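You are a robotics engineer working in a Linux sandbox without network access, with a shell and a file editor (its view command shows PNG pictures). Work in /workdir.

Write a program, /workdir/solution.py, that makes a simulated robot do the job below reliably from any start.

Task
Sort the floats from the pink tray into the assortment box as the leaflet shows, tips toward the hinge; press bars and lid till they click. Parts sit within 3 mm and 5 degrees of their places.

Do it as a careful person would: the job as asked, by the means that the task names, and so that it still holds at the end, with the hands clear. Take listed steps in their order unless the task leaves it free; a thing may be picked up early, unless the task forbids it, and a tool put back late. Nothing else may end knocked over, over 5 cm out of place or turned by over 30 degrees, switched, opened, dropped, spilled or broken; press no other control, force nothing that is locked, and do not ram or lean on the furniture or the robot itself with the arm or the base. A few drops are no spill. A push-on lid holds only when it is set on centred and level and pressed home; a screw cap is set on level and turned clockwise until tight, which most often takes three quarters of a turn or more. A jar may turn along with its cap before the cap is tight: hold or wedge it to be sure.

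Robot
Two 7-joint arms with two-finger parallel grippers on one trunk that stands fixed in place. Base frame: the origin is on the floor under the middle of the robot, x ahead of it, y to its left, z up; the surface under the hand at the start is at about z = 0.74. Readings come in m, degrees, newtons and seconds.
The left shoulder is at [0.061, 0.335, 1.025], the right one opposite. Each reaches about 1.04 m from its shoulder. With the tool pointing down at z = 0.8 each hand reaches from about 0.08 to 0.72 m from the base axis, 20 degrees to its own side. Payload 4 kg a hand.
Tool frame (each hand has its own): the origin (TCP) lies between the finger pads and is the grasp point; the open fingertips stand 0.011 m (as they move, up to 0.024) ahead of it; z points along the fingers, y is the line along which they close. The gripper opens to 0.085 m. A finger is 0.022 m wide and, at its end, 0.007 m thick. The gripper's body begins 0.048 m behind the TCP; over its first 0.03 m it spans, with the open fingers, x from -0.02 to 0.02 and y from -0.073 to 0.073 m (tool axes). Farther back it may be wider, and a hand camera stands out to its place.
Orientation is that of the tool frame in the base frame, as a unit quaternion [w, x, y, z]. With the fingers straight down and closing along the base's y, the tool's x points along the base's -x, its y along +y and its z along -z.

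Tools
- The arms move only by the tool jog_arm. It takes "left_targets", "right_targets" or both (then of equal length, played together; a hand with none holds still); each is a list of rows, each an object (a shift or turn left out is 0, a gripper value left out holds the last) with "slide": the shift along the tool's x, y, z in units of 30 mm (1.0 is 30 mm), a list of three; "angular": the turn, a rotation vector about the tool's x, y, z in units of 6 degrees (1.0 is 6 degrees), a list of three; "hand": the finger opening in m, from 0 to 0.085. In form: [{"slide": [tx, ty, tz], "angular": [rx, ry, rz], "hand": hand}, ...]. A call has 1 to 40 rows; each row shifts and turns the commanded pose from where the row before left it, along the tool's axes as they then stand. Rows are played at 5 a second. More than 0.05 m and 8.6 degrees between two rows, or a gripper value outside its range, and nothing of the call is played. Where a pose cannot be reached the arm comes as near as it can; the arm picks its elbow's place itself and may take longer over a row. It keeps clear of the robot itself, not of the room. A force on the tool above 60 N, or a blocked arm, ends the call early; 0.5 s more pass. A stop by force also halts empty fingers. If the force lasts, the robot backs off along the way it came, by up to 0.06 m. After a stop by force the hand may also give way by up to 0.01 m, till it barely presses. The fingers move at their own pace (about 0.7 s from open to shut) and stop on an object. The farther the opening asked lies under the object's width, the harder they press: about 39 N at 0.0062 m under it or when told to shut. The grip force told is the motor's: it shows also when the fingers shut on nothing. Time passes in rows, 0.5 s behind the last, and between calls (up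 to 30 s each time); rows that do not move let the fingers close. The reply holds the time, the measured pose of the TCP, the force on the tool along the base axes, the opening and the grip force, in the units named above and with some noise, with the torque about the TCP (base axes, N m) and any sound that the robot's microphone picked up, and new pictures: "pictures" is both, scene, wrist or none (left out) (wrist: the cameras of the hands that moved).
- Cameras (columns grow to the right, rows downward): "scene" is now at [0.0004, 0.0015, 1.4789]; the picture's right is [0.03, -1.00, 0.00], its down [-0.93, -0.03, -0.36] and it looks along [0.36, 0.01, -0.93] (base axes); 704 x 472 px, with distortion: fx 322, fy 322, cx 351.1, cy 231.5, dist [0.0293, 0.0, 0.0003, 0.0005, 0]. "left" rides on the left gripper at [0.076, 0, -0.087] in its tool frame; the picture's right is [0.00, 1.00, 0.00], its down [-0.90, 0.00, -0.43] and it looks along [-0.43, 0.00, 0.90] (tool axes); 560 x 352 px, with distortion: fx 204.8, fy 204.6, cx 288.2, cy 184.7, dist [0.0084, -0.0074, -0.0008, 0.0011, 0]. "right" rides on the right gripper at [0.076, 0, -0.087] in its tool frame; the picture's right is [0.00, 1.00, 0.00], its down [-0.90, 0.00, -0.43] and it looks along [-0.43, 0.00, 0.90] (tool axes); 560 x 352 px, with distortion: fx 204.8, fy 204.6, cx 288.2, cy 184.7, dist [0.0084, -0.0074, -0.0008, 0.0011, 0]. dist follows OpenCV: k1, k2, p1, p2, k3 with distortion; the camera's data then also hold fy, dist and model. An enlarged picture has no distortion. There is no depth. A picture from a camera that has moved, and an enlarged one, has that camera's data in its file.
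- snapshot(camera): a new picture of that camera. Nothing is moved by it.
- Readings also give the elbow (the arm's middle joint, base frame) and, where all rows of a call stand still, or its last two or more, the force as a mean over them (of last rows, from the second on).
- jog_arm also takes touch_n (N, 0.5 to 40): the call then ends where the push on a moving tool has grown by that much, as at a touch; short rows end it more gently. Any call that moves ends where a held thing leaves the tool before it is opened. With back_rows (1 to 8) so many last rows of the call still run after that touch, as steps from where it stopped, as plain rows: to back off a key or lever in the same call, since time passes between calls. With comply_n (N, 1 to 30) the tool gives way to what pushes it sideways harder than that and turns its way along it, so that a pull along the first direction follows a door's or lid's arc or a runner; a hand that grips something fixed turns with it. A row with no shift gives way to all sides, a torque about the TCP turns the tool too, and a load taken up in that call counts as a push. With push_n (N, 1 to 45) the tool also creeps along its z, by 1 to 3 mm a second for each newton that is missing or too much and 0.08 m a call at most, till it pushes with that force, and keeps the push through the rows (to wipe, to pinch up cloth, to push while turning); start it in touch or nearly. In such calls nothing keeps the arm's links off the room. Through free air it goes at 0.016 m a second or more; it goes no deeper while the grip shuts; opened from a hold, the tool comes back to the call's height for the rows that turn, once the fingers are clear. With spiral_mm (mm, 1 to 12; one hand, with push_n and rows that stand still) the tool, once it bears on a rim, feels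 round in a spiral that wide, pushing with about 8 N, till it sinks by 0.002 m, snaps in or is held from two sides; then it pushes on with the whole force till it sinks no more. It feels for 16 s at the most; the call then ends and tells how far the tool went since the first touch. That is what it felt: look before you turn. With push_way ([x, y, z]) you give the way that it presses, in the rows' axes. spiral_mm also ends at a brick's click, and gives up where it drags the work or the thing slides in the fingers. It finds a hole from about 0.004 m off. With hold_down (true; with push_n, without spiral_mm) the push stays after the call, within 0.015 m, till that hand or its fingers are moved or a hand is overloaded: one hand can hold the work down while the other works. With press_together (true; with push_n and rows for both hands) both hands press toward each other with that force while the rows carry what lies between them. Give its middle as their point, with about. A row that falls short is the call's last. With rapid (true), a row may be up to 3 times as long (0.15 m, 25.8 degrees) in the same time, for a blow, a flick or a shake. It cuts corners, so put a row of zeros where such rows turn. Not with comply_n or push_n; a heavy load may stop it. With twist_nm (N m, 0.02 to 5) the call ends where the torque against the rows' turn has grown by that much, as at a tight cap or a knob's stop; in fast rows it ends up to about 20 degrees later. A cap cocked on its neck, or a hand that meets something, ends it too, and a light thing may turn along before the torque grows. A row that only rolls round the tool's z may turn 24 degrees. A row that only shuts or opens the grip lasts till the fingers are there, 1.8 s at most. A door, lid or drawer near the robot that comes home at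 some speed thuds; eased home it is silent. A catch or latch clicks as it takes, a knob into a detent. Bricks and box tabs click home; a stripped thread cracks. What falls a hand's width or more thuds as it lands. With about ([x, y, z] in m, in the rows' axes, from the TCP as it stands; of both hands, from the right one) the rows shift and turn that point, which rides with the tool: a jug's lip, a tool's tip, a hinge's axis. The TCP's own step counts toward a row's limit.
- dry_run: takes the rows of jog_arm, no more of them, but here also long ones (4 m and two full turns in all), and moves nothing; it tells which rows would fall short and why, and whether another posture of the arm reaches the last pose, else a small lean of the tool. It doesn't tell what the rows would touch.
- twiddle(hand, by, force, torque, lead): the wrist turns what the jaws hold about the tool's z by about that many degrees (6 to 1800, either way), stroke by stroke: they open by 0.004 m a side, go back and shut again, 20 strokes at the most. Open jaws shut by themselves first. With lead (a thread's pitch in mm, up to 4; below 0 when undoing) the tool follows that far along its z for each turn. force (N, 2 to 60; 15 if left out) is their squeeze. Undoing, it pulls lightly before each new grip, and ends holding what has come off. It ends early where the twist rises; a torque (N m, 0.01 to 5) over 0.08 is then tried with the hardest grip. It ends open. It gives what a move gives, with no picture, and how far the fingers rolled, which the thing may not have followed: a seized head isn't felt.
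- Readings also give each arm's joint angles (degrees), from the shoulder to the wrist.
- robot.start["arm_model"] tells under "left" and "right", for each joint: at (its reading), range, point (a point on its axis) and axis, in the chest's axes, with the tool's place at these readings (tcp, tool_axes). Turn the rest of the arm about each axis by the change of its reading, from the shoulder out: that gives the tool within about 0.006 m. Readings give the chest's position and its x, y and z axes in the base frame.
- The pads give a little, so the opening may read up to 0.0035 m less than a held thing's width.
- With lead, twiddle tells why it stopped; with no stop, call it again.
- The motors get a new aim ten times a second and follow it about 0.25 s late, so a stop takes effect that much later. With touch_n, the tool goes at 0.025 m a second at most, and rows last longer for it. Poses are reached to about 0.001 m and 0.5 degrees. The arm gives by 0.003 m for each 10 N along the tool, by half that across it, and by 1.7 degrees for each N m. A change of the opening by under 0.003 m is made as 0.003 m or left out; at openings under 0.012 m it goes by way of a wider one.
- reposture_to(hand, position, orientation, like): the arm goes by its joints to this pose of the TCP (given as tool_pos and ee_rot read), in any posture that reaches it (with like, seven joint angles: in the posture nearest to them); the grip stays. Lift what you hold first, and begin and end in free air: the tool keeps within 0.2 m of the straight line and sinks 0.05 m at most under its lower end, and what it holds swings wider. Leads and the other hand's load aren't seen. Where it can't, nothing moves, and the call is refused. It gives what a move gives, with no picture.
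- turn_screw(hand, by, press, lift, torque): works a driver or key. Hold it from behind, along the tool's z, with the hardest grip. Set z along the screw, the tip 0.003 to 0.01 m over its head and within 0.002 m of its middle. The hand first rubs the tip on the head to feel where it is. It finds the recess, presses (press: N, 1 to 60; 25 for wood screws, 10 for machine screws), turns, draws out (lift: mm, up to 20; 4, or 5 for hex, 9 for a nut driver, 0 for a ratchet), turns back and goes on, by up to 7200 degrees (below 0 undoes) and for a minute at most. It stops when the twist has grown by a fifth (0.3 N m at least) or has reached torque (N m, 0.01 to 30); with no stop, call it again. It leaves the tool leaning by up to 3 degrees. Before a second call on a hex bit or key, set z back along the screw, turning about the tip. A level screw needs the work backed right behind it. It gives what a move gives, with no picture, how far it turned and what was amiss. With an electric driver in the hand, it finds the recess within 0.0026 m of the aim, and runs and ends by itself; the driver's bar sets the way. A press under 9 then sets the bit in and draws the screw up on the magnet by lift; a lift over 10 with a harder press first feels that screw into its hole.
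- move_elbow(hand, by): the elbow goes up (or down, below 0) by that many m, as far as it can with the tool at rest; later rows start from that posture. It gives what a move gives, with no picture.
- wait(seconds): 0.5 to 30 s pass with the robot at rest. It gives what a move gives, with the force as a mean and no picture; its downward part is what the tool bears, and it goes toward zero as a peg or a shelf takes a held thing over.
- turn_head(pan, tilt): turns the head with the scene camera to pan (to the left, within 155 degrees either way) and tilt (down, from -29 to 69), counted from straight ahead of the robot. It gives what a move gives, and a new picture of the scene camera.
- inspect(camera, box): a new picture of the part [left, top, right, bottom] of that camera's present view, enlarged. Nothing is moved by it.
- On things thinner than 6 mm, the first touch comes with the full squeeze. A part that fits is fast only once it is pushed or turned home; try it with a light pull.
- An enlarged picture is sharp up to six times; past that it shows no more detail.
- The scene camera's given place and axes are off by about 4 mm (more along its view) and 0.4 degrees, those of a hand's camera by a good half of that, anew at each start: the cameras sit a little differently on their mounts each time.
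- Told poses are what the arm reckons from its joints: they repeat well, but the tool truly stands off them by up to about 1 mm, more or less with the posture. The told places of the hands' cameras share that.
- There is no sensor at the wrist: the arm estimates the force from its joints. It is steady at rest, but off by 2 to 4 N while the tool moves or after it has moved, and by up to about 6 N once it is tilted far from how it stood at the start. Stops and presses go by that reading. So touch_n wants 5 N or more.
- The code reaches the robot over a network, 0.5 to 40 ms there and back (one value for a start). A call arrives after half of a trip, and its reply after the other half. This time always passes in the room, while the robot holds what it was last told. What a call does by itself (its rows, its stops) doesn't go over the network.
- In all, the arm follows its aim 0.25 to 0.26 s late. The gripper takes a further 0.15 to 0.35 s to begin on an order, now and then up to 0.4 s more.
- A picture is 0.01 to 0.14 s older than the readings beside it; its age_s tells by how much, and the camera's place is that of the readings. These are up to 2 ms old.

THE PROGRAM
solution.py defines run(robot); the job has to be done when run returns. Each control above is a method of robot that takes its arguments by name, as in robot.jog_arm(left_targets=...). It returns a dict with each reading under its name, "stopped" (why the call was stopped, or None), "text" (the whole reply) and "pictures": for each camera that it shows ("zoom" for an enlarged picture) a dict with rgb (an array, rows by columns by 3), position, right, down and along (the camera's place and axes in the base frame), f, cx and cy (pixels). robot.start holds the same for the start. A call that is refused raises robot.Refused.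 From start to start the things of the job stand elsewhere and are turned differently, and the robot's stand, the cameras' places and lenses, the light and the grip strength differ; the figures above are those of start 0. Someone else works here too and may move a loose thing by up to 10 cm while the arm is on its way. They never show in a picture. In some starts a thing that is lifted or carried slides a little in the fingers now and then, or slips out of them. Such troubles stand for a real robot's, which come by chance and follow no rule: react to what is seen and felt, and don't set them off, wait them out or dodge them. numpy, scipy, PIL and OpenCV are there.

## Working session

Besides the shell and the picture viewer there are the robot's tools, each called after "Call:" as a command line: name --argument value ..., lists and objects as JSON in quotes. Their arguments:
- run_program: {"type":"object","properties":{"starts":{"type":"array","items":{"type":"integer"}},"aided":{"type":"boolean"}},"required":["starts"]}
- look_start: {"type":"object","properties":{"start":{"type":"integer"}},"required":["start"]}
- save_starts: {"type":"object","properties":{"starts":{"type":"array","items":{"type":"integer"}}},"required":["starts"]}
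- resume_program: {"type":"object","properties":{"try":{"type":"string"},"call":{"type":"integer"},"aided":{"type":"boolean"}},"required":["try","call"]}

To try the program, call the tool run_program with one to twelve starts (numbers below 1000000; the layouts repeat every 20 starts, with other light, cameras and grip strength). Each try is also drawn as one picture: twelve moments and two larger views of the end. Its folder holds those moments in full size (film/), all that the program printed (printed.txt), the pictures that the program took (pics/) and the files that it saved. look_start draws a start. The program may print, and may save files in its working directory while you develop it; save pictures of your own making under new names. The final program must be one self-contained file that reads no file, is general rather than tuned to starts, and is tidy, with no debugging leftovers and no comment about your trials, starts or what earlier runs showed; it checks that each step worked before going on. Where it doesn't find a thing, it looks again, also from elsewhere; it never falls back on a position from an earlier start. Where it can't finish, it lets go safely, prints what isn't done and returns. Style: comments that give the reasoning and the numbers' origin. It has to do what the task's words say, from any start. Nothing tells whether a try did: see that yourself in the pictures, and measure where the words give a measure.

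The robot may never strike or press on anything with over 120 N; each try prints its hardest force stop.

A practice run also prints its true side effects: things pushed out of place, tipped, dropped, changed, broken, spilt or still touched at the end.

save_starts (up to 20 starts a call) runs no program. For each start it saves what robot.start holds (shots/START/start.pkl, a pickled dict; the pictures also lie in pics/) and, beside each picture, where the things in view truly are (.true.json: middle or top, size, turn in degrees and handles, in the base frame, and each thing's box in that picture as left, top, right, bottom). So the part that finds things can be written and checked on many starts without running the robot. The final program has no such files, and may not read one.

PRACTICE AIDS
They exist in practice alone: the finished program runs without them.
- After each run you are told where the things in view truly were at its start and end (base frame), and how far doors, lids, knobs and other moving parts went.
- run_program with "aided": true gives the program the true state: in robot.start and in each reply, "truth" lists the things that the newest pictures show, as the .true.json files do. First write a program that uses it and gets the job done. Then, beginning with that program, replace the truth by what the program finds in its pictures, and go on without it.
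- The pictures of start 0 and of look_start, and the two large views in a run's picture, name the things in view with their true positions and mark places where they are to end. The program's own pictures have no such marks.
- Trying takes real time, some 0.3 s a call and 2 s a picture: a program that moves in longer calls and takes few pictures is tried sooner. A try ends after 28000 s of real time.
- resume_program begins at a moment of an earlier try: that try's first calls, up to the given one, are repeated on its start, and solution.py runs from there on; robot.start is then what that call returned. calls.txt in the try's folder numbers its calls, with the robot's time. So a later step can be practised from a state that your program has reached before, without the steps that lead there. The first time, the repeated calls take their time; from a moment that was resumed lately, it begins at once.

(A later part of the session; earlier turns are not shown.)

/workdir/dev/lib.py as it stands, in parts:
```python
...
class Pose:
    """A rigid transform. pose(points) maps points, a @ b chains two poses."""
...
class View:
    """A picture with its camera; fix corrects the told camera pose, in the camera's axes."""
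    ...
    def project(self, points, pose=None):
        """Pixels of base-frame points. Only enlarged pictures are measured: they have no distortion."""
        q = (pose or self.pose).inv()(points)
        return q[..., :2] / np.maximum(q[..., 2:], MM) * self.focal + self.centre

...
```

Call:
run_program --starts '[0,1,2,3,4,7,8,10,13,14,15,19]' --aided true

```text
start 0: the program ran to its end; ended at 42 s after 27 calls; force stops 0; side effects: none; picture: runs/007_start0/film.png
truly, at the start (base frame, m): assortment box middle [0.377, 0.094, 0.757], turned -88.0 degrees; big wooden float middle [0.523, 0.282, 0.751], turned -7.0 degrees; big wooden float middle [0.523, 0.393, 0.751], turned 13.0 degrees; big wooden float middle [0.351, 0.282, 0.751], turned -169.0 degrees; big pink float middle [0.523, 0.338, 0.75], turned 170.0 degrees; big pink float middle [0.523, 0.447, 0.75], turned -7.0 degrees; big pink float middle [0.351, 0.338, 0.75], turned 7.0 degrees; big lime float middle [0.438, 0.447, 0.751], turned 177.0 degrees; big lime float middle [0.352, 0.392, 0.751], turned 178.0 degrees; big lime float middle [0.35, 0.448, 0.751], turned -16.0 degrees; big orange float middle [0.435, 0.393, 0.753], turned -3.0 degrees; big orange float middle [0.435, 0.283, 0.753], turned -13.0 degrees; big orange float middle [0.435, 0.337, 0.753], turned 14.0 degrees; long divider middle [0.422, -0.095, 0.761], turned 0.0 degrees; short divider middle [0.422, -0.135, 0.761], turned 0.0 degrees; keeper bar middle [0.4, -0.334, 0.746], turned -176.0 degrees
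truly, at the end (base frame, m): assortment box middle [0.377, 0.094, 0.757], turned -88.0 degrees; big wooden float middle [0.523, 0.282, 0.751], turned -7.0 degrees; big wooden float middle [0.523, 0.393, 0.751], turned 13.0 degrees; big wooden float middle [0.351, 0.282, 0.751], turned -169.0 degrees; big pink float middle [0.523, 0.338, 0.75], turned 170.0 degrees; big pink float middle [0.523, 0.447, 0.75], turned -7.0 degrees; big pink float middle [0.351, 0.338, 0.75], turned 7.0 degrees; big lime float middle [0.438, 0.447, 0.751], turned 177.0 degrees; big lime float middle [0.352, 0.392, 0.751], turned 178.0 degrees; big lime float middle [0.35, 0.448, 0.751], turned -16.0 degrees; big orange float middle [0.435, 0.393, 0.753], turned -3.0 degrees; big orange float middle [0.435, 0.283, 0.753], turned -13.0 degrees; big orange float middle [0.435, 0.337, 0.753], turned 14.0 degrees; long divider middle [0.422, -0.095, 0.761], turned 0.0 degrees; short divider middle [0.422, -0.135, 0.761], turned 0.0 degrees; keeper bar middle [0.4, -0.334, 0.746], turned -176.0 degrees

start 1: the program ran to its end; ended at 37 s after 27 calls; force stops 0; side effects: none; picture: runs/007_start1/film.png
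truly, at the start (base frame, m): assortment box middle [0.488, 0.04, 0.757], turned -82.0 degrees; big wooden float middle [0.623, 0.232, 0.751], turned -7.0 degrees; big wooden float middle [0.623, 0.343, 0.751], turned 13.0 degrees; big wooden float middle [0.451, 0.232, 0.751], turned -169.0 degrees; big pink float middle [0.623, 0.288, 0.75], turned 170.0 degrees; big pink float middle [0.623, 0.397, 0.75], turned -7.0 degrees; big pink float middle [0.451, 0.288, 0.75], turned 7.0 degrees; big lime float middle [0.538, 0.397, 0.751], turned 177.0 degrees; big lime float middle [0.452, 0.342, 0.751], turned 178.0 degrees; big lime float middle [0.45, 0.398, 0.751], turned -16.0 degrees; big orange float middle [0.535, 0.343, 0.753], turned -3.0 degrees; big orange float middle [0.535, 0.233, 0.753], turned -13.0 degrees; big orange float middle [0.535, 0.287, 0.753], turned 14.0 degrees; long divider middle [0.518, -0.147, 0.761], turned 1.0 degrees; short divider middle [0.519, -0.187, 0.761], turned 1.0 degrees; keeper bar middle [0.454, -0.248, 0.754], turned 1.0 degrees
truly, at the end (base frame, m): assortment box middle [0.488, 0.04, 0.757], turned -82.0 degrees; big wooden float middle [0.623, 0.232, 0.751], turned -7.0 degrees; big wooden float middle [0.623, 0.343, 0.751], turned 13.0 degrees; big wooden float middle [0.451, 0.232, 0.751], turned -169.0 degrees; big pink float middle [0.623, 0.288, 0.75], turned 170.0 degrees; big pink float middle [0.623, 0.397, 0.75], turned -7.0 degrees; big pink float middle [0.451, 0.288, 0.75], turned 7.0 degrees; big lime float middle [0.538, 0.397, 0.751], turned 177.0 degrees; big lime float middle [0.452, 0.342, 0.751], turned 178.0 degrees; big lime float middle [0.45, 0.398, 0.751], turned -16.0 degrees;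 big orange float middle [0.535, 0.343, 0.753], turned -3.0 degrees; big orange float middle [0.535, 0.233, 0.753], turned -13.0 degrees; big orange float middle [0.535, 0.287, 0.753], turned 14.0 degrees; long divider middle [0.518, -0.147, 0.761], turned 1.0 degrees; short divider middle [0.519, -0.187, 0.761], turned 1.0 degrees; keeper bar middle [0.454, -0.248, 0.754], turned 1.0 degrees

start 2: the program ran to its end; ended at 33 s after 27 calls; force stops 0; side effects: none; picture: runs/007_start2/film.png
truly, at the start (base frame, m): assortment box middle [0.472, 0.11, 0.757], turned 9.0 degrees; big wooden float middle [0.573, 0.283, 0.751], turned -7.0 degrees; big wooden float middle [0.573, 0.393, 0.751], turned 13.0 degrees; big wooden float middle [0.4, 0.283, 0.751], turned -169.0 degrees; big pink float middle [0.573, 0.338, 0.75], turned 170.0 degrees; big pink float middle [0.573, 0.448, 0.75], turned -7.0 degrees; big pink float middle [0.401, 0.338, 0.75], turned 7.0 degrees; big lime float middle [0.487, 0.448, 0.751], turned 177.0 degrees; big lime float middle [0.402, 0.393, 0.751], turned 178.0 degrees; big lime float middle [0.4, 0.448, 0.751], turned -16.0 degrees; big orange float middle [0.485, 0.393, 0.753], turned -3.0 degrees; big orange float middle [0.485, 0.283, 0.753], turned -13.0 degrees; big orange float middle [0.485, 0.337, 0.753], turned 14.0 degrees; long divider middle [0.472, -0.095, 0.761], turned 0.0 degrees; short divider middle [0.472, -0.135, 0.761], turned 0.0 degrees; keeper bar middle [0.418, -0.394, 0.746], turned 83.0 degrees
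truly, at the end (base frame, m): assortment box middle [0.472, 0.11, 0.757], turned 9.0 degrees; big wooden float middle [0.573, 0.283, 0.751], turned -7.0 degrees; big wooden float middle [0.573, 0.393, 0.751], turned 13.0 degrees; big wooden float middle [0.4, 0.283, 0.751], turned -169.0 degrees; big pink float middle [0.573, 0.338, 0.75], turned 170.0 degrees; big pink float middle [0.573, 0.448, 0.75], turned -7.0 degrees; big pink float middle [0.401, 0.338, 0.75], turned 7.0 degrees; big lime float middle [0.487, 0.448, 0.751], turned 177.0 degrees; big lime float middle [0.402, 0.393, 0.751], turned 178.0 degrees; big lime float middle [0.4, 0.448, 0.751], turned -16.0 degrees; big orange float middle [0.485, 0.393, 0.753], turned -3.0 degrees; big orange float middle [0.485, 0.283, 0.753], turned -13.0 degrees; big orange float middle [0.485, 0.337, 0.753], turned 14.0 degrees; long divider middle [0.472, -0.095, 0.761], turned 0.0 degrees; short divider middle [0.472, -0.135, 0.761], turned 0.0 degrees; keeper bar middle [0.418, -0.394, 0.746], turned 83.0 degrees

start 3: the program ran to its end; ended at 98 s after 59 calls; force stops 0; side effects: none; picture: runs/007_start3/film.png
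truly, at the start (base frame, m): assortment box middle [0.392, 0.093, 0.757], turned -86.0 degrees; big wooden float middle [0.523, 0.282, 0.751], turned -7.0 degrees; big wooden float middle [0.523, 0.393, 0.751], turned 13.0 degrees; big wooden float middle [0.351, 0.282, 0.751], turned -169.0 degrees; big pink float middle [0.523, 0.338, 0.75], turned 170.0 degrees; big pink float middle [0.523, 0.447, 0.75], turned -7.0 degrees; big pink float middle [0.351, 0.338, 0.75], turned 7.0 degrees; big lime float middle [0.438, 0.447, 0.751], turned 177.0 degrees; big lime float middle [0.352, 0.392, 0.751], turned 178.0 degrees; big lime float middle [0.35, 0.448, 0.751], turned -16.0 degrees; big orange float middle [0.435, 0.393, 0.753], turned -3.0 degrees; big orange float middle [0.435, 0.283, 0.753], turned -13.0 degrees; big orange float middle [0.435, 0.337, 0.753], turned 14.0 degrees; long divider middle [0.422, -0.095, 0.761], turned 0.0 degrees; short divider middle [0.422, -0.135, 0.761], turned 0.0 degrees; keeper bar middle [0.357, -0.195, 0.754], turned 0.0 degrees
truly, at the end (base frame, m): assortment box middle [0.392, 0.093, 0.757], turned -86.0 degrees; big wooden float middle [0.523, 0.282, 0.751], turned -7.0 degrees; big wooden float middle [0.523, 0.393, 0.751], turned 13.0 degrees; big wooden float middle [0.351, 0.282, 0.751], turned -169.0 degrees; big pink float middle [0.523, 0.338, 0.75], turned 170.0 degrees; big pink float middle [0.523, 0.447, 0.75], turned -7.0 degrees; big pink float middle [0.351, 0.338, 0.75], turned 7.0 degrees; big lime float middle [0.438, 0.447, 0.751], turned 177.0 degrees; big lime float middle [0.352, 0.392, 0.751], turned 178.0 degrees; big lime float middle [0.35, 0.448, 0.751], turned -16.0 degrees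; big orange float middle [0.435, 0.393, 0.753], turned -3.0 degrees; big orange float middle [0.435, 0.283, 0.753], turned -13.0 degrees; big orange float middle [0.435, 0.337, 0.753], turned 14.0 degrees; long divider middle [0.422, -0.095, 0.761], turned 0.0 degrees; short divider middle [0.422, -0.135, 0.761], turned 0.0 degrees; keeper bar middle [0.357, -0.195, 0.754], turned 0.0 degrees

start 4: the program ran to its end; ended at 41 s after 27 calls; force stops 0; side effects: none; picture: runs/007_start4/film.png
truly, at the start (base frame, m): assortment box middle [0.483, 0.02, 0.757], turned -94.0 degrees; big wooden float middle [0.623, 0.232, 0.751], turned -7.0 degrees; big wooden float middle [0.623, 0.343, 0.751], turned 13.0 degrees; big wooden float middle [0.451, 0.232, 0.751], turned -169.0 degrees; big pink float middle [0.623, 0.288, 0.75], turned 170.0 degrees; big pink float middle [0.623, 0.397, 0.75], turned -7.0 degrees; big pink float middle [0.451, 0.288, 0.75], turned 7.0 degrees; big lime float middle [0.538, 0.397, 0.751], turned 177.0 degrees; big lime float middle [0.452, 0.342, 0.751], turned 178.0 degrees; big lime float middle [0.45, 0.398, 0.751], turned -16.0 degrees; big orange float middle [0.546, 0.341, 0.753], turned -26.0 degrees; big orange float middle [0.535, 0.233, 0.753], turned -13.0 degrees; big orange float middle [0.535, 0.287, 0.753], turned 14.0 degrees; long divider middle [0.522, -0.145, 0.761], turned 0.0 degrees; short divider middle [0.522, -0.185, 0.761], turned 0.0 degrees; keeper bar middle [0.424, -0.3, 0.754], turned -94.0 degrees
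truly, at the end (base frame, m): assortment box middle [0.483, 0.02, 0.757], turned -94.0 degrees; big wooden float middle [0.623, 0.232, 0.751], turned -7.0 degrees; big wooden float middle [0.623, 0.343, 0.751], turned 13.0 degrees; big wooden float middle [0.451, 0.232, 0.751], turned -169.0 degrees; big pink float middle [0.623, 0.288, 0.75], turned 170.0 degrees; big pink float middle [0.623, 0.397, 0.75], turned -7.0 degrees; big pink float middle [0.451, 0.288, 0.75], turned 7.0 degrees; big lime float middle [0.538, 0.397, 0.751], turned 177.0 degrees; big lime float middle [0.452, 0.342, 0.751], turned 178.0 degrees; big lime float middle [0.45, 0.398, 0.751], turned -16.0 degrees; big orange float middle [0.546, 0.341, 0.753], turned -26.0 degrees; big orange float middle [0.535, 0.233, 0.753], turned -13.0 degrees; big orange float middle [0.535, 0.287, 0.753], turned 14.0 degrees; long divider middle [0.522, -0.145, 0.761], turned 0.0 degrees; short divider middle [0.522, -0.185, 0.761], turned 0.0 degrees; keeper bar middle [0.424, -0.3, 0.754], turned -94.0 degrees

start 7: the program ran to its end; ended at 36 s after 27 calls; force stops 0; side effects: none; picture: runs/007_start7/film.png
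truly, at the start (base frame, m): assortment box middle [0.502, 0.029, 0.757], turned -84.0 degrees; big wooden float middle [0.623, 0.232, 0.751], turned -7.0 degrees; big wooden float middle [0.623, 0.343, 0.751], turned 13.0 degrees; big wooden float middle [0.451, 0.232, 0.751], turned -169.0 degrees; big pink float middle [0.623, 0.288, 0.75], turned 170.0 degrees; big pink float middle [0.623, 0.397, 0.75], turned -7.0 degrees; big pink float middle [0.451, 0.288, 0.75], turned 7.0 degrees; big lime float middle [0.538, 0.397, 0.751], turned 177.0 degrees; big lime float middle [0.452, 0.342, 0.751], turned 178.0 degrees; big lime float middle [0.45, 0.398, 0.751], turned -16.0 degrees; big orange float middle [0.535, 0.343, 0.753], turned -3.0 degrees; big orange float middle [0.535, 0.233, 0.753], turned -13.0 degrees; big orange float middle [0.535, 0.287, 0.753], turned 14.0 degrees; long divider middle [0.522, -0.145, 0.761], turned 0.0 degrees; short divider middle [0.522, -0.185, 0.761], turned 0.0 degrees; keeper bar middle [0.671, -0.33, 0.746], turned 94.0 degrees
truly, at the end (base frame, m): assortment box middle [0.502, 0.029, 0.757], turned -84.0 degrees; big wooden float middle [0.623, 0.232, 0.751], turned -7.0 degrees; big wooden float middle [0.623, 0.343, 0.751], turned 13.0 degrees; big wooden float middle [0.451, 0.232, 0.751], turned -169.0 degrees; big pink float middle [0.623, 0.288, 0.75], turned 170.0 degrees; big pink float middle [0.623, 0.397, 0.75], turned -7.0 degrees; big pink float middle [0.451, 0.288, 0.75], turned 7.0 degrees; big lime float middle [0.538, 0.397, 0.751], turned 177.0 degrees; big lime float middle [0.452, 0.342, 0.751], turned 178.0 degrees; big lime float middle [0.45, 0.398, 0.751], turned -16.0 degrees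; big orange float middle [0.535, 0.343, 0.753], turned -3.0 degrees; big orange float middle [0.535, 0.233, 0.753], turned -13.0 degrees; big orange float middle [0.535, 0.287, 0.753], turned 14.0 degrees; long divider middle [0.522, -0.145, 0.761], turned 0.0 degrees; short divider middle [0.522, -0.185, 0.761], turned 0.0 degrees; keeper bar middle [0.671, -0.33, 0.746], turned 94.0 degrees

start 8: the program ran to its end; ended at 91 s after 59 calls; force stops 0; side effects: none; picture: runs/007_start8/film.png
truly, at the start (base frame, m): assortment box middle [0.419, -0.03, 0.757], turned -91.0 degrees; big wooden float middle [0.563, 0.177, 0.751], turned -10.0 degrees; big wooden float middle [0.569, 0.287, 0.751], turned 9.0 degrees; big wooden float middle [0.39, 0.187, 0.751], turned -172.0 degrees; big pink float middle [0.565, 0.232, 0.75], turned 167.0 degrees; big pink float middle [0.572, 0.342, 0.75], turned -10.0 degrees; big pink float middle [0.394, 0.242, 0.75], turned 4.0 degrees; big lime float middle [0.487, 0.347, 0.751], turned 174.0 degrees; big lime float middle [0.398, 0.297, 0.751], turned 174.0 degrees; big lime float middle [0.399, 0.352, 0.751], turned -19.0 degrees; big orange float middle [0.481, 0.292, 0.753], turned -6.0 degrees; big orange float middle [0.475, 0.183, 0.753], turned -16.0 degrees; big orange float middle [0.481, 0.246, 0.753], turned -136.0 degrees; long divider middle [0.472, -0.195, 0.761], turned 0.0 degrees; short divider middle [0.472, -0.235, 0.761], turned 0.0 degrees; keeper bar middle [0.348, -0.262, 0.754], turned -84.0 degrees
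truly, at the end (base frame, m): assortment box middle [0.419, -0.03, 0.757], turned -91.0 degrees; big wooden float middle [0.563, 0.177, 0.751], turned -10.0 degrees; big wooden float middle [0.569, 0.287, 0.751], turned 9.0 degrees; big wooden float middle [0.39, 0.187, 0.751], turned -172.0 degrees; big pink float middle [0.565, 0.232, 0.75], turned 167.0 degrees; big pink float middle [0.572, 0.342, 0.75], turned -10.0 degrees; big pink float middle [0.394, 0.242, 0.75], turned 4.0 degrees; big lime float middle [0.487, 0.347, 0.751], turned 174.0 degrees; big lime float middle [0.398, 0.297, 0.751], turned 174.0 degrees; big lime float middle [0.399, 0.352, 0.751], turned -19.0 degrees; big orange float middle [0.481, 0.292, 0.753], turned -6.0 degrees; big orange float middle [0.475, 0.183, 0.753], turned -16.0 degrees; big orange float middle [0.481, 0.246, 0.753], turned -136.0 degrees; long divider middle [0.472, -0.195, 0.761], turned 0.0 degrees; short divider middle [0.472, -0.235, 0.761], turned 0.0 degrees; keeper bar middle [0.348, -0.262, 0.754], turned -84.0 degrees

start 10: the program ran to its end; ended at 34 s after 27 calls; force stops 0; side effects: none; picture: runs/007_start10/film.png
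truly, at the start (base frame, m): assortment box middle [0.456, 0.007, 0.757], turned -5.0 degrees; big wooden float middle [0.558, 0.181, 0.751], turned -9.0 degrees; big wooden float middle [0.562, 0.291, 0.751], turned 10.0 degrees; big wooden float middle [0.385, 0.187, 0.751], turned -171.0 degrees; big pink float middle [0.559, 0.236, 0.75], turned 168.0 degrees; big pink float middle [0.564, 0.346, 0.75], turned -9.0 degrees; big pink float middle [0.388, 0.243, 0.75], turned 5.0 degrees; big lime float middle [0.478, 0.349, 0.751], turned 175.0 degrees; big lime float middle [0.39, 0.297, 0.751], turned 176.0 degrees; big lime float middle [0.391, 0.353, 0.751], turned -18.0 degrees; big orange float middle [0.474, 0.294, 0.753], turned -5.0 degrees; big orange float middle [0.47, 0.185, 0.753], turned -15.0 degrees; big orange float middle [0.472, 0.239, 0.753], turned 12.0 degrees; long divider middle [0.472, -0.195, 0.761], turned 0.0 degrees; short divider middle [0.472, -0.235, 0.761], turned 0.0 degrees; keeper bar middle [0.462, -0.49, 0.746], turned 170.0 degrees
truly, at the end (base frame, m): assortment box middle [0.456, 0.007, 0.757], turned -5.0 degrees; big wooden float middle [0.558, 0.181, 0.751], turned -9.0 degrees; big wooden float middle [0.562, 0.291, 0.751], turned 10.0 degrees; big wooden float middle [0.385, 0.187, 0.751], turned -171.0 degrees; big pink float middle [0.559, 0.236, 0.75], turned 168.0 degrees; big pink float middle [0.564, 0.346, 0.75], turned -9.0 degrees; big pink float middle [0.388, 0.243, 0.75], turned 5.0 degrees; big lime float middle [0.478, 0.349, 0.751], turned 175.0 degrees; big lime float middle [0.39, 0.297, 0.751], turned 176.0 degrees; big lime float middle [0.391, 0.353, 0.751], turned -18.0 degrees;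 big orange float middle [0.474, 0.294, 0.753], turned -5.0 degrees; big orange float middle [0.47, 0.185, 0.753], turned -15.0 degrees; big orange float middle [0.472, 0.239, 0.753], turned 12.0 degrees; long divider middle [0.472, -0.195, 0.761], turned 0.0 degrees; short divider middle [0.472, -0.235, 0.761], turned 0.0 degrees; keeper bar middle [0.462, -0.49, 0.746], turned 170.0 degrees

start 13: the program ran to its end; ended at 42 s after 27 calls; force stops 0; side effects: none; picture: runs/007_start13/film.png
truly, at the start (base frame, m): assortment box middle [0.485, 0.049, 0.757], turned -2.0 degrees; big wooden float middle [0.623, 0.233, 0.751], turned -7.0 degrees; big wooden float middle [0.623, 0.343, 0.751], turned 13.0 degrees; big wooden float middle [0.45, 0.233, 0.751], turned -169.0 degrees; big pink float middle [0.623, 0.288, 0.75], turned 170.0 degrees; big pink float middle [0.623, 0.398, 0.75], turned -7.0 degrees; big pink float middle [0.451, 0.288, 0.75], turned 7.0 degrees; big lime float middle [0.538, 0.398, 0.751], turned 177.0 degrees; big lime float middle [0.452, 0.343, 0.751], turned 178.0 degrees; big lime float middle [0.45, 0.398, 0.751], turned -16.0 degrees; big orange float middle [0.535, 0.343, 0.753], turned -3.0 degrees; big orange float middle [0.535, 0.233, 0.753], turned -13.0 degrees; big orange float middle [0.507, 0.297, 0.753], turned -82.0 degrees; long divider middle [0.522, -0.145, 0.761], turned 0.0 degrees; short divider middle [0.522, -0.185, 0.761], turned 0.0 degrees; keeper bar middle [0.4, -0.322, 0.754], turned 87.0 degrees
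truly, at the end (base frame, m): assortment box middle [0.485, 0.049, 0.757], turned -2.0 degrees; big wooden float middle [0.623, 0.233, 0.751], turned -7.0 degrees; big wooden float middle [0.623, 0.343, 0.751], turned 13.0 degrees; big wooden float middle [0.45, 0.233, 0.751], turned -169.0 degrees; big pink float middle [0.623, 0.288, 0.75], turned 170.0 degrees; big pink float middle [0.623, 0.398, 0.75], turned -7.0 degrees; big pink float middle [0.451, 0.288, 0.75], turned 7.0 degrees; big lime float middle [0.538, 0.398, 0.751], turned 177.0 degrees; big lime float middle [0.452, 0.343, 0.751], turned 178.0 degrees; big lime float middle [0.45, 0.398, 0.751], turned -16.0 degrees; big orange float middle [0.535, 0.343, 0.753], turned -3.0 degrees; big orange float middle [0.535, 0.233, 0.753], turned -13.0 degrees; big orange float middle [0.507, 0.297, 0.753], turned -82.0 degrees; long divider middle [0.522, -0.145, 0.761], turned 0.0 degrees; short divider middle [0.522, -0.185, 0.761], turned 0.0 degrees; keeper bar middle [0.4, -0.322, 0.754], turned 87.0 degrees

start 14: the program ran to its end; ended at 38 s after 27 calls; force stops 0; side effects: none; picture: runs/007_start14/film.png
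truly, at the start (base frame, m): assortment box middle [0.331, 0.045, 0.757], turned -89.0 degrees; big wooden float middle [0.473, 0.233, 0.751], turned -7.0 degrees; big wooden float middle [0.473, 0.343, 0.751], turned 13.0 degrees; big wooden float middle [0.3, 0.233, 0.751], turned -169.0 degrees; big pink float middle [0.473, 0.288, 0.75], turned 170.0 degrees; big pink float middle [0.473, 0.398, 0.75], turned -7.0 degrees; big pink float middle [0.301, 0.288, 0.75], turned 7.0 degrees; big lime float middle [0.388, 0.398, 0.751], turned 177.0 degrees; big lime float middle [0.302, 0.343, 0.751], turned 178.0 degrees; big lime float middle [0.3, 0.398, 0.751], turned -16.0 degrees; big orange float middle [0.385, 0.343, 0.753], turned -3.0 degrees; big orange float middle [0.385, 0.233, 0.753], turned -13.0 degrees; big orange float middle [0.385, 0.287, 0.753], turned 14.0 degrees; long divider middle [0.372, -0.145, 0.761], turned 0.0 degrees; short divider middle [0.372, -0.185, 0.761], turned 0.0 degrees; keeper bar middle [0.261, -0.353, 0.746], turned 161.0 degrees
truly, at the end (base frame, m): assortment box middle [0.331, 0.045, 0.757], turned -89.0 degrees; big wooden float middle [0.473, 0.233, 0.751], turned -7.0 degrees; big wooden float middle [0.473, 0.343, 0.751], turned 13.0 degrees; big wooden float middle [0.3, 0.233, 0.751], turned -169.0 degrees; big pink float middle [0.473, 0.288, 0.75], turned 170.0 degrees; big pink float middle [0.473, 0.398, 0.75], turned -7.0 degrees; big pink float middle [0.301, 0.288, 0.75], turned 7.0 degrees; big lime float middle [0.388, 0.398, 0.751], turned 177.0 degrees; big lime float middle [0.302, 0.343, 0.751], turned 178.0 degrees; big lime float middle [0.3, 0.398, 0.751], turned -16.0 degrees; big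 orange float middle [0.385, 0.343, 0.753], turned -3.0 degrees; big orange float middle [0.385, 0.233, 0.753], turned -13.0 degrees; big orange float middle [0.385, 0.287, 0.753], turned 14.0 degrees; long divider middle [0.372, -0.145, 0.761], turned 0.0 degrees; short divider middle [0.372, -0.185, 0.761], turned 0.0 degrees; keeper bar middle [0.261, -0.353, 0.746], turned 161.0 degrees

start 15: the program ran to its end; ended at 37 s after 27 calls; force stops 0; side effects: none; picture: runs/007_start15/film.png
truly, at the start (base frame, m): assortment box middle [0.536, -0.012, 0.757], turned -17.0 degrees; big wooden float middle [0.623, 0.183, 0.751], turned -7.0 degrees; big wooden float middle [0.623, 0.293, 0.751], turned 13.0 degrees; big wooden float middle [0.45, 0.183, 0.751], turned -169.0 degrees; big pink float middle [0.623, 0.238, 0.75], turned 170.0 degrees; big pink float middle [0.623, 0.348, 0.75], turned -7.0 degrees; big pink float middle [0.451, 0.238, 0.75], turned 7.0 degrees; big lime float middle [0.538, 0.348, 0.751], turned 177.0 degrees; big lime float middle [0.452, 0.293, 0.751], turned 178.0 degrees; big lime float middle [0.45, 0.348, 0.751], turned -16.0 degrees; big orange float middle [0.503, 0.286, 0.753], turned 85.0 degrees; big orange float middle [0.535, 0.183, 0.753], turned -13.0 degrees; big orange float middle [0.535, 0.237, 0.753], turned 14.0 degrees; long divider middle [0.522, -0.195, 0.761], turned 0.0 degrees; short divider middle [0.522, -0.235, 0.761], turned 0.0 degrees; keeper bar middle [0.529, -0.392, 0.75], turned -161.0 degrees
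truly, at the end (base frame, m): assortment box middle [0.536, -0.012, 0.757], turned -17.0 degrees; big wooden float middle [0.623, 0.183, 0.751], turned -7.0 degrees; big wooden float middle [0.623, 0.293, 0.751], turned 13.0 degrees; big wooden float middle [0.45, 0.183, 0.751], turned -169.0 degrees; big pink float middle [0.623, 0.238, 0.75], turned 170.0 degrees; big pink float middle [0.623, 0.348, 0.75], turned -7.0 degrees; big pink float middle [0.451, 0.238, 0.75], turned 7.0 degrees; big lime float middle [0.538, 0.348, 0.751], turned 177.0 degrees; big lime float middle [0.452, 0.293, 0.751], turned 178.0 degrees; big lime float middle [0.45, 0.348, 0.751], turned -16.0 degrees; big orange float middle [0.503, 0.286, 0.753], turned 85.0 degrees; big orange float middle [0.535, 0.183, 0.753], turned -13.0 degrees; big orange float middle [0.535, 0.237, 0.753], turned 14.0 degrees; long divider middle [0.522, -0.195, 0.761], turned 0.0 degrees; short divider middle [0.522, -0.235, 0.761], turned 0.0 degrees; keeper bar middle [0.529, -0.392, 0.75], turned -161.0 degrees

start 19: the program ran to its end; ended at 34 s after 27 calls; force stops 0; side effects: none; picture: runs/007_start19/film.png
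truly, at the start (base frame, m): assortment box middle [0.468, 0.029, 0.757], turned 17.0 degrees; big wooden float middle [0.573, 0.232, 0.751], turned -7.0 degrees; big wooden float middle [0.573, 0.343, 0.751], turned 13.0 degrees; big wooden float middle [0.401, 0.232, 0.751], turned -169.0 degrees; big pink float middle [0.573, 0.288, 0.75], turned 170.0 degrees; big pink float middle [0.573, 0.397, 0.75], turned -7.0 degrees; big pink float middle [0.401, 0.288, 0.75], turned 7.0 degrees; big lime float middle [0.488, 0.397, 0.751], turned 177.0 degrees; big lime float middle [0.402, 0.342, 0.751], turned 178.0 degrees; big lime float middle [0.4, 0.398, 0.751], turned -16.0 degrees; big orange float middle [0.499, 0.342, 0.753], turned -122.0 degrees; big orange float middle [0.485, 0.233, 0.753], turned -13.0 degrees; big orange float middle [0.485, 0.287, 0.753], turned 14.0 degrees; long divider middle [0.476, -0.138, 0.761], turned -3.0 degrees; short divider middle [0.475, -0.178, 0.761], turned -3.0 degrees; keeper bar middle [0.41, -0.21, 0.754], turned -6.0 degrees
truly, at the end (base frame, m): assortment box middle [0.468, 0.029, 0.757], turned 17.0 degrees; big wooden float middle [0.573, 0.232, 0.751], turned -7.0 degrees; big wooden float middle [0.573, 0.343, 0.751], turned 13.0 degrees; big wooden float middle [0.401, 0.232, 0.751], turned -169.0 degrees; big pink float middle [0.573, 0.288, 0.75], turned 170.0 degrees; big pink float middle [0.573, 0.397, 0.75], turned -7.0 degrees; big pink float middle [0.401, 0.288, 0.75], turned 7.0 degrees; big lime float middle [0.488, 0.397, 0.751], turned 177.0 degrees; big lime float middle [0.402, 0.342, 0.751], turned 178.0 degrees; big lime float middle [0.4, 0.398, 0.751], turned -16.0 degrees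; big orange float middle [0.499, 0.342, 0.753], turned -122.0 degrees; big orange float middle [0.485, 0.233, 0.753], turned -13.0 degrees; big orange float middle [0.485, 0.287, 0.753], turned 14.0 degrees; long divider middle [0.476, -0.138, 0.761], turned -3.0 degrees; short divider middle [0.475, -0.178, 0.761], turned -3.0 degrees; keeper bar middle [0.41, -0.21, 0.754], turned -6.0 degrees
```

```bash
cd /workdir; ls runs; cat runs/*_start15/printed.txt runs/*_start14/printed.txt | cut -c1-200
```

```text
002_start1
003_start6
004_start6
005_start0
006_start11
007_start0
007_start1
007_start10
007_start13
007_start14
007_start15
007_start19
007_start2
007_start3
007_start4
007_start7
007_start8
left [0.33 0.46 1.08] -120 None [ 0.2 -0.7 -0.1] [-0.02  0.26 -0.16] [-101.7    1.7  -76.3   99.9    1.7   79.9  145.4] 37
right [ 0.33 -0.46  1.08] 120 None [-0.4 -0.4  0. ] [-0.06 -0.1  -0.1 ] [-39.3  -1.1 -12.8 101.3  -0.3  79.6 146.4] 37
left [0.536 0.265 1.   ] -90 None [-0.2 -0.3  0.1] [-0.    0.16 -0.  ] [-19.1  32.4 -45.   80.9  22.9  76.2  63.1] 45
left [0.536 0.225 1.   ] 90 None [0.4 0.  0.1] [-0.16 -0.16 -0.16] [  10.9   26.3   -1.9   80.8    0.7   72.7 -102.6] 44
left [0.33 0.46 1.08] 90 None [-0.3 -0.5 -0.2] [0.08 0.08 0.08] [-13.8  -1.7  11.5 101.9   0.5  79.8 -64.8] 37
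right [ 0.522 -0.335  1.   ] -90 None [ 0.  -0.5 -1.5] [ 0.24  0.08 -0.16] [  0.1  23.2   1.6  86.1  -0.9  70.9 -88.5] 46
right [ 0.552 -0.215  0.97 ] 180 None [ 0.3 -0.3 -1.5] [-0.   -0.23 -0.23] [-18.8  43.8 -62.   79.3  38.6  79.2 136.6] 47
                                                                                                                                                                                                        
left [0.33 0.46 1.08] -120 None [ 0.3 -0.6  0.5] [ 0.06 -0.1   0.26] [ -1.8  -2.3  23.2 102.2   0.9  79.7 144.5] 37
right [ 0.33 -0.46  1.08] 120 None [-0.5 -0.7 -0.3] [-0.14  0.21 -0.  ] [-19.   -1.4   6.7 101.7   0.4  79.9 145.6] 37
left [0.386 0.316 1.   ] -90 None [ 0.5 -0.4  0.4] [-0.08  0.08  0.16] [ 24.7   5.7  24.7 109.9  -2.7  65.1  91. ] 36
left [0.386 0.276 1.   ] 90 None [ 0.4 -0.7  0.3] [-0.08  0.08  0.16] [ 42.9   6.7  37.7 109.6  -4.6  65.3 -93.5] 36
left [0.33 0.46 1.08] 90 None [-0.1 -0.3  0.7] [0.   0.16 0.  ] [ 27.1  -4.   50.1 102.7   3.2  80.  -67.7] 37
right [ 0.372 -0.285  1.   ] -90 None [ 0.5  0.  -1.3] [-0.16  0.16 -0.  ] [-1.000e-01  4.800e+00 -8.700e+00  1.109e+02  8.000e-01  6.460e+01
 -9.900e+01] 34
right [ 0.402 -0.165  0.97 ] 180 None [ 0.7 -0.5 -1.5] [-0.    0.23 -0.11] [-13.7  23.1 -53.3 103.3  20.3  64.2 133.3] 40
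                                                                                                                                                                                                        
```

```bash
cd /workdir; cat > dev/u.py <<'E'
import sys,pickle,glob,re,time
sys.path.insert(0,'/workdir/dev')
from lib import *
np.set_printoptions(suppress=True,precision=2,linewidth=170)
def load(f):
    d=pickle.load(open(f,'rb')); v=View.__new__(View)
    v.rgb=d.pop('rgb').astype(np.float32); v.told=Pose(*d.pop('told')); v.pose=Pose(*d.pop('pose')); v.size=np.array(v.rgb.shape[1::-1])
    for k,x in d.items(): setattr(v,k,Pose(*x[1:]) if isinstance(x,tuple) and len(x)==3 and isinstance(x[0],str) and x[0]=='P' else x)
    return v
def num(f): return int(re.search(r'start(\d+)',f).group(1))
def files(p): return sorted(glob.glob('/workdir/runs/'+p),key=lambda f:(num(f),f))
def sheet(ims,cols,sc=1,out='a',names=None):
    ims=[np.clip(i,0,255).astype(np.uint8) for i in ims]; ims=[np.dstack([i]*3) if i.ndim==2 else i for i in ims]
    h=max(i.shape[0] for i in ims);w=max(i.shape[1] for i in ims);o=[]
    for n,i in enumerate(ims):
        c=np.zeros((h,w,3),np.uint8);c[:i.shape[0],:i.shape[1]]=i
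        c=cv2.resize(c,None,fx=sc,fy=sc,interpolation=cv2.INTER_CUBIC if sc>1 else cv2.INTER_AREA)
        if names: cv2.putText(c,str(names[n]),(3,13),0,0.5,(0,255,255),1)
        o.append(c)
    while len(o)%cols:o.append(o[0]*0)
    cv2.imwrite('/workdir/pics/%s.png'%out,np.vstack([np.hstack(o[r:r+cols]) for r in range(0,len(o),cols)])[...,::-1])
def draw(im,v,pts,col=(0,255,0),closed=True,dots=False):
    q=np.round(np.clip(v.project(pts),-5000,5000)*16).astype(np.int32)
    if dots:
        for a in q: cv2.circle(im,tuple(int(k) for k in a),12,col,-1,cv2.LINE_AA,4)
    else: cv2.polylines(im,[q],closed,col,1,cv2.LINE_AA,4)
E
cd dev; python3 -c "
from u import *
f=files('007*/rack.pkl'); sheet([load(x).rgb for x in f],4,.65,'a',[num(x) for x in f])
f=files('007*t13/scene?.pkl')+files('007*t13/*cal0.pkl')+files('007*t13/div.pkl')+files('007*t7/scene?.pkl')+files('007*t19/tray.pkl')+files('007*t15/tray.pkl')+files('007*t14/tray.pkl'); sheet([load(x).rgb for x in f],3,.85,'b',[x[18:] for x in f])
"
```

```text
(no output)
```

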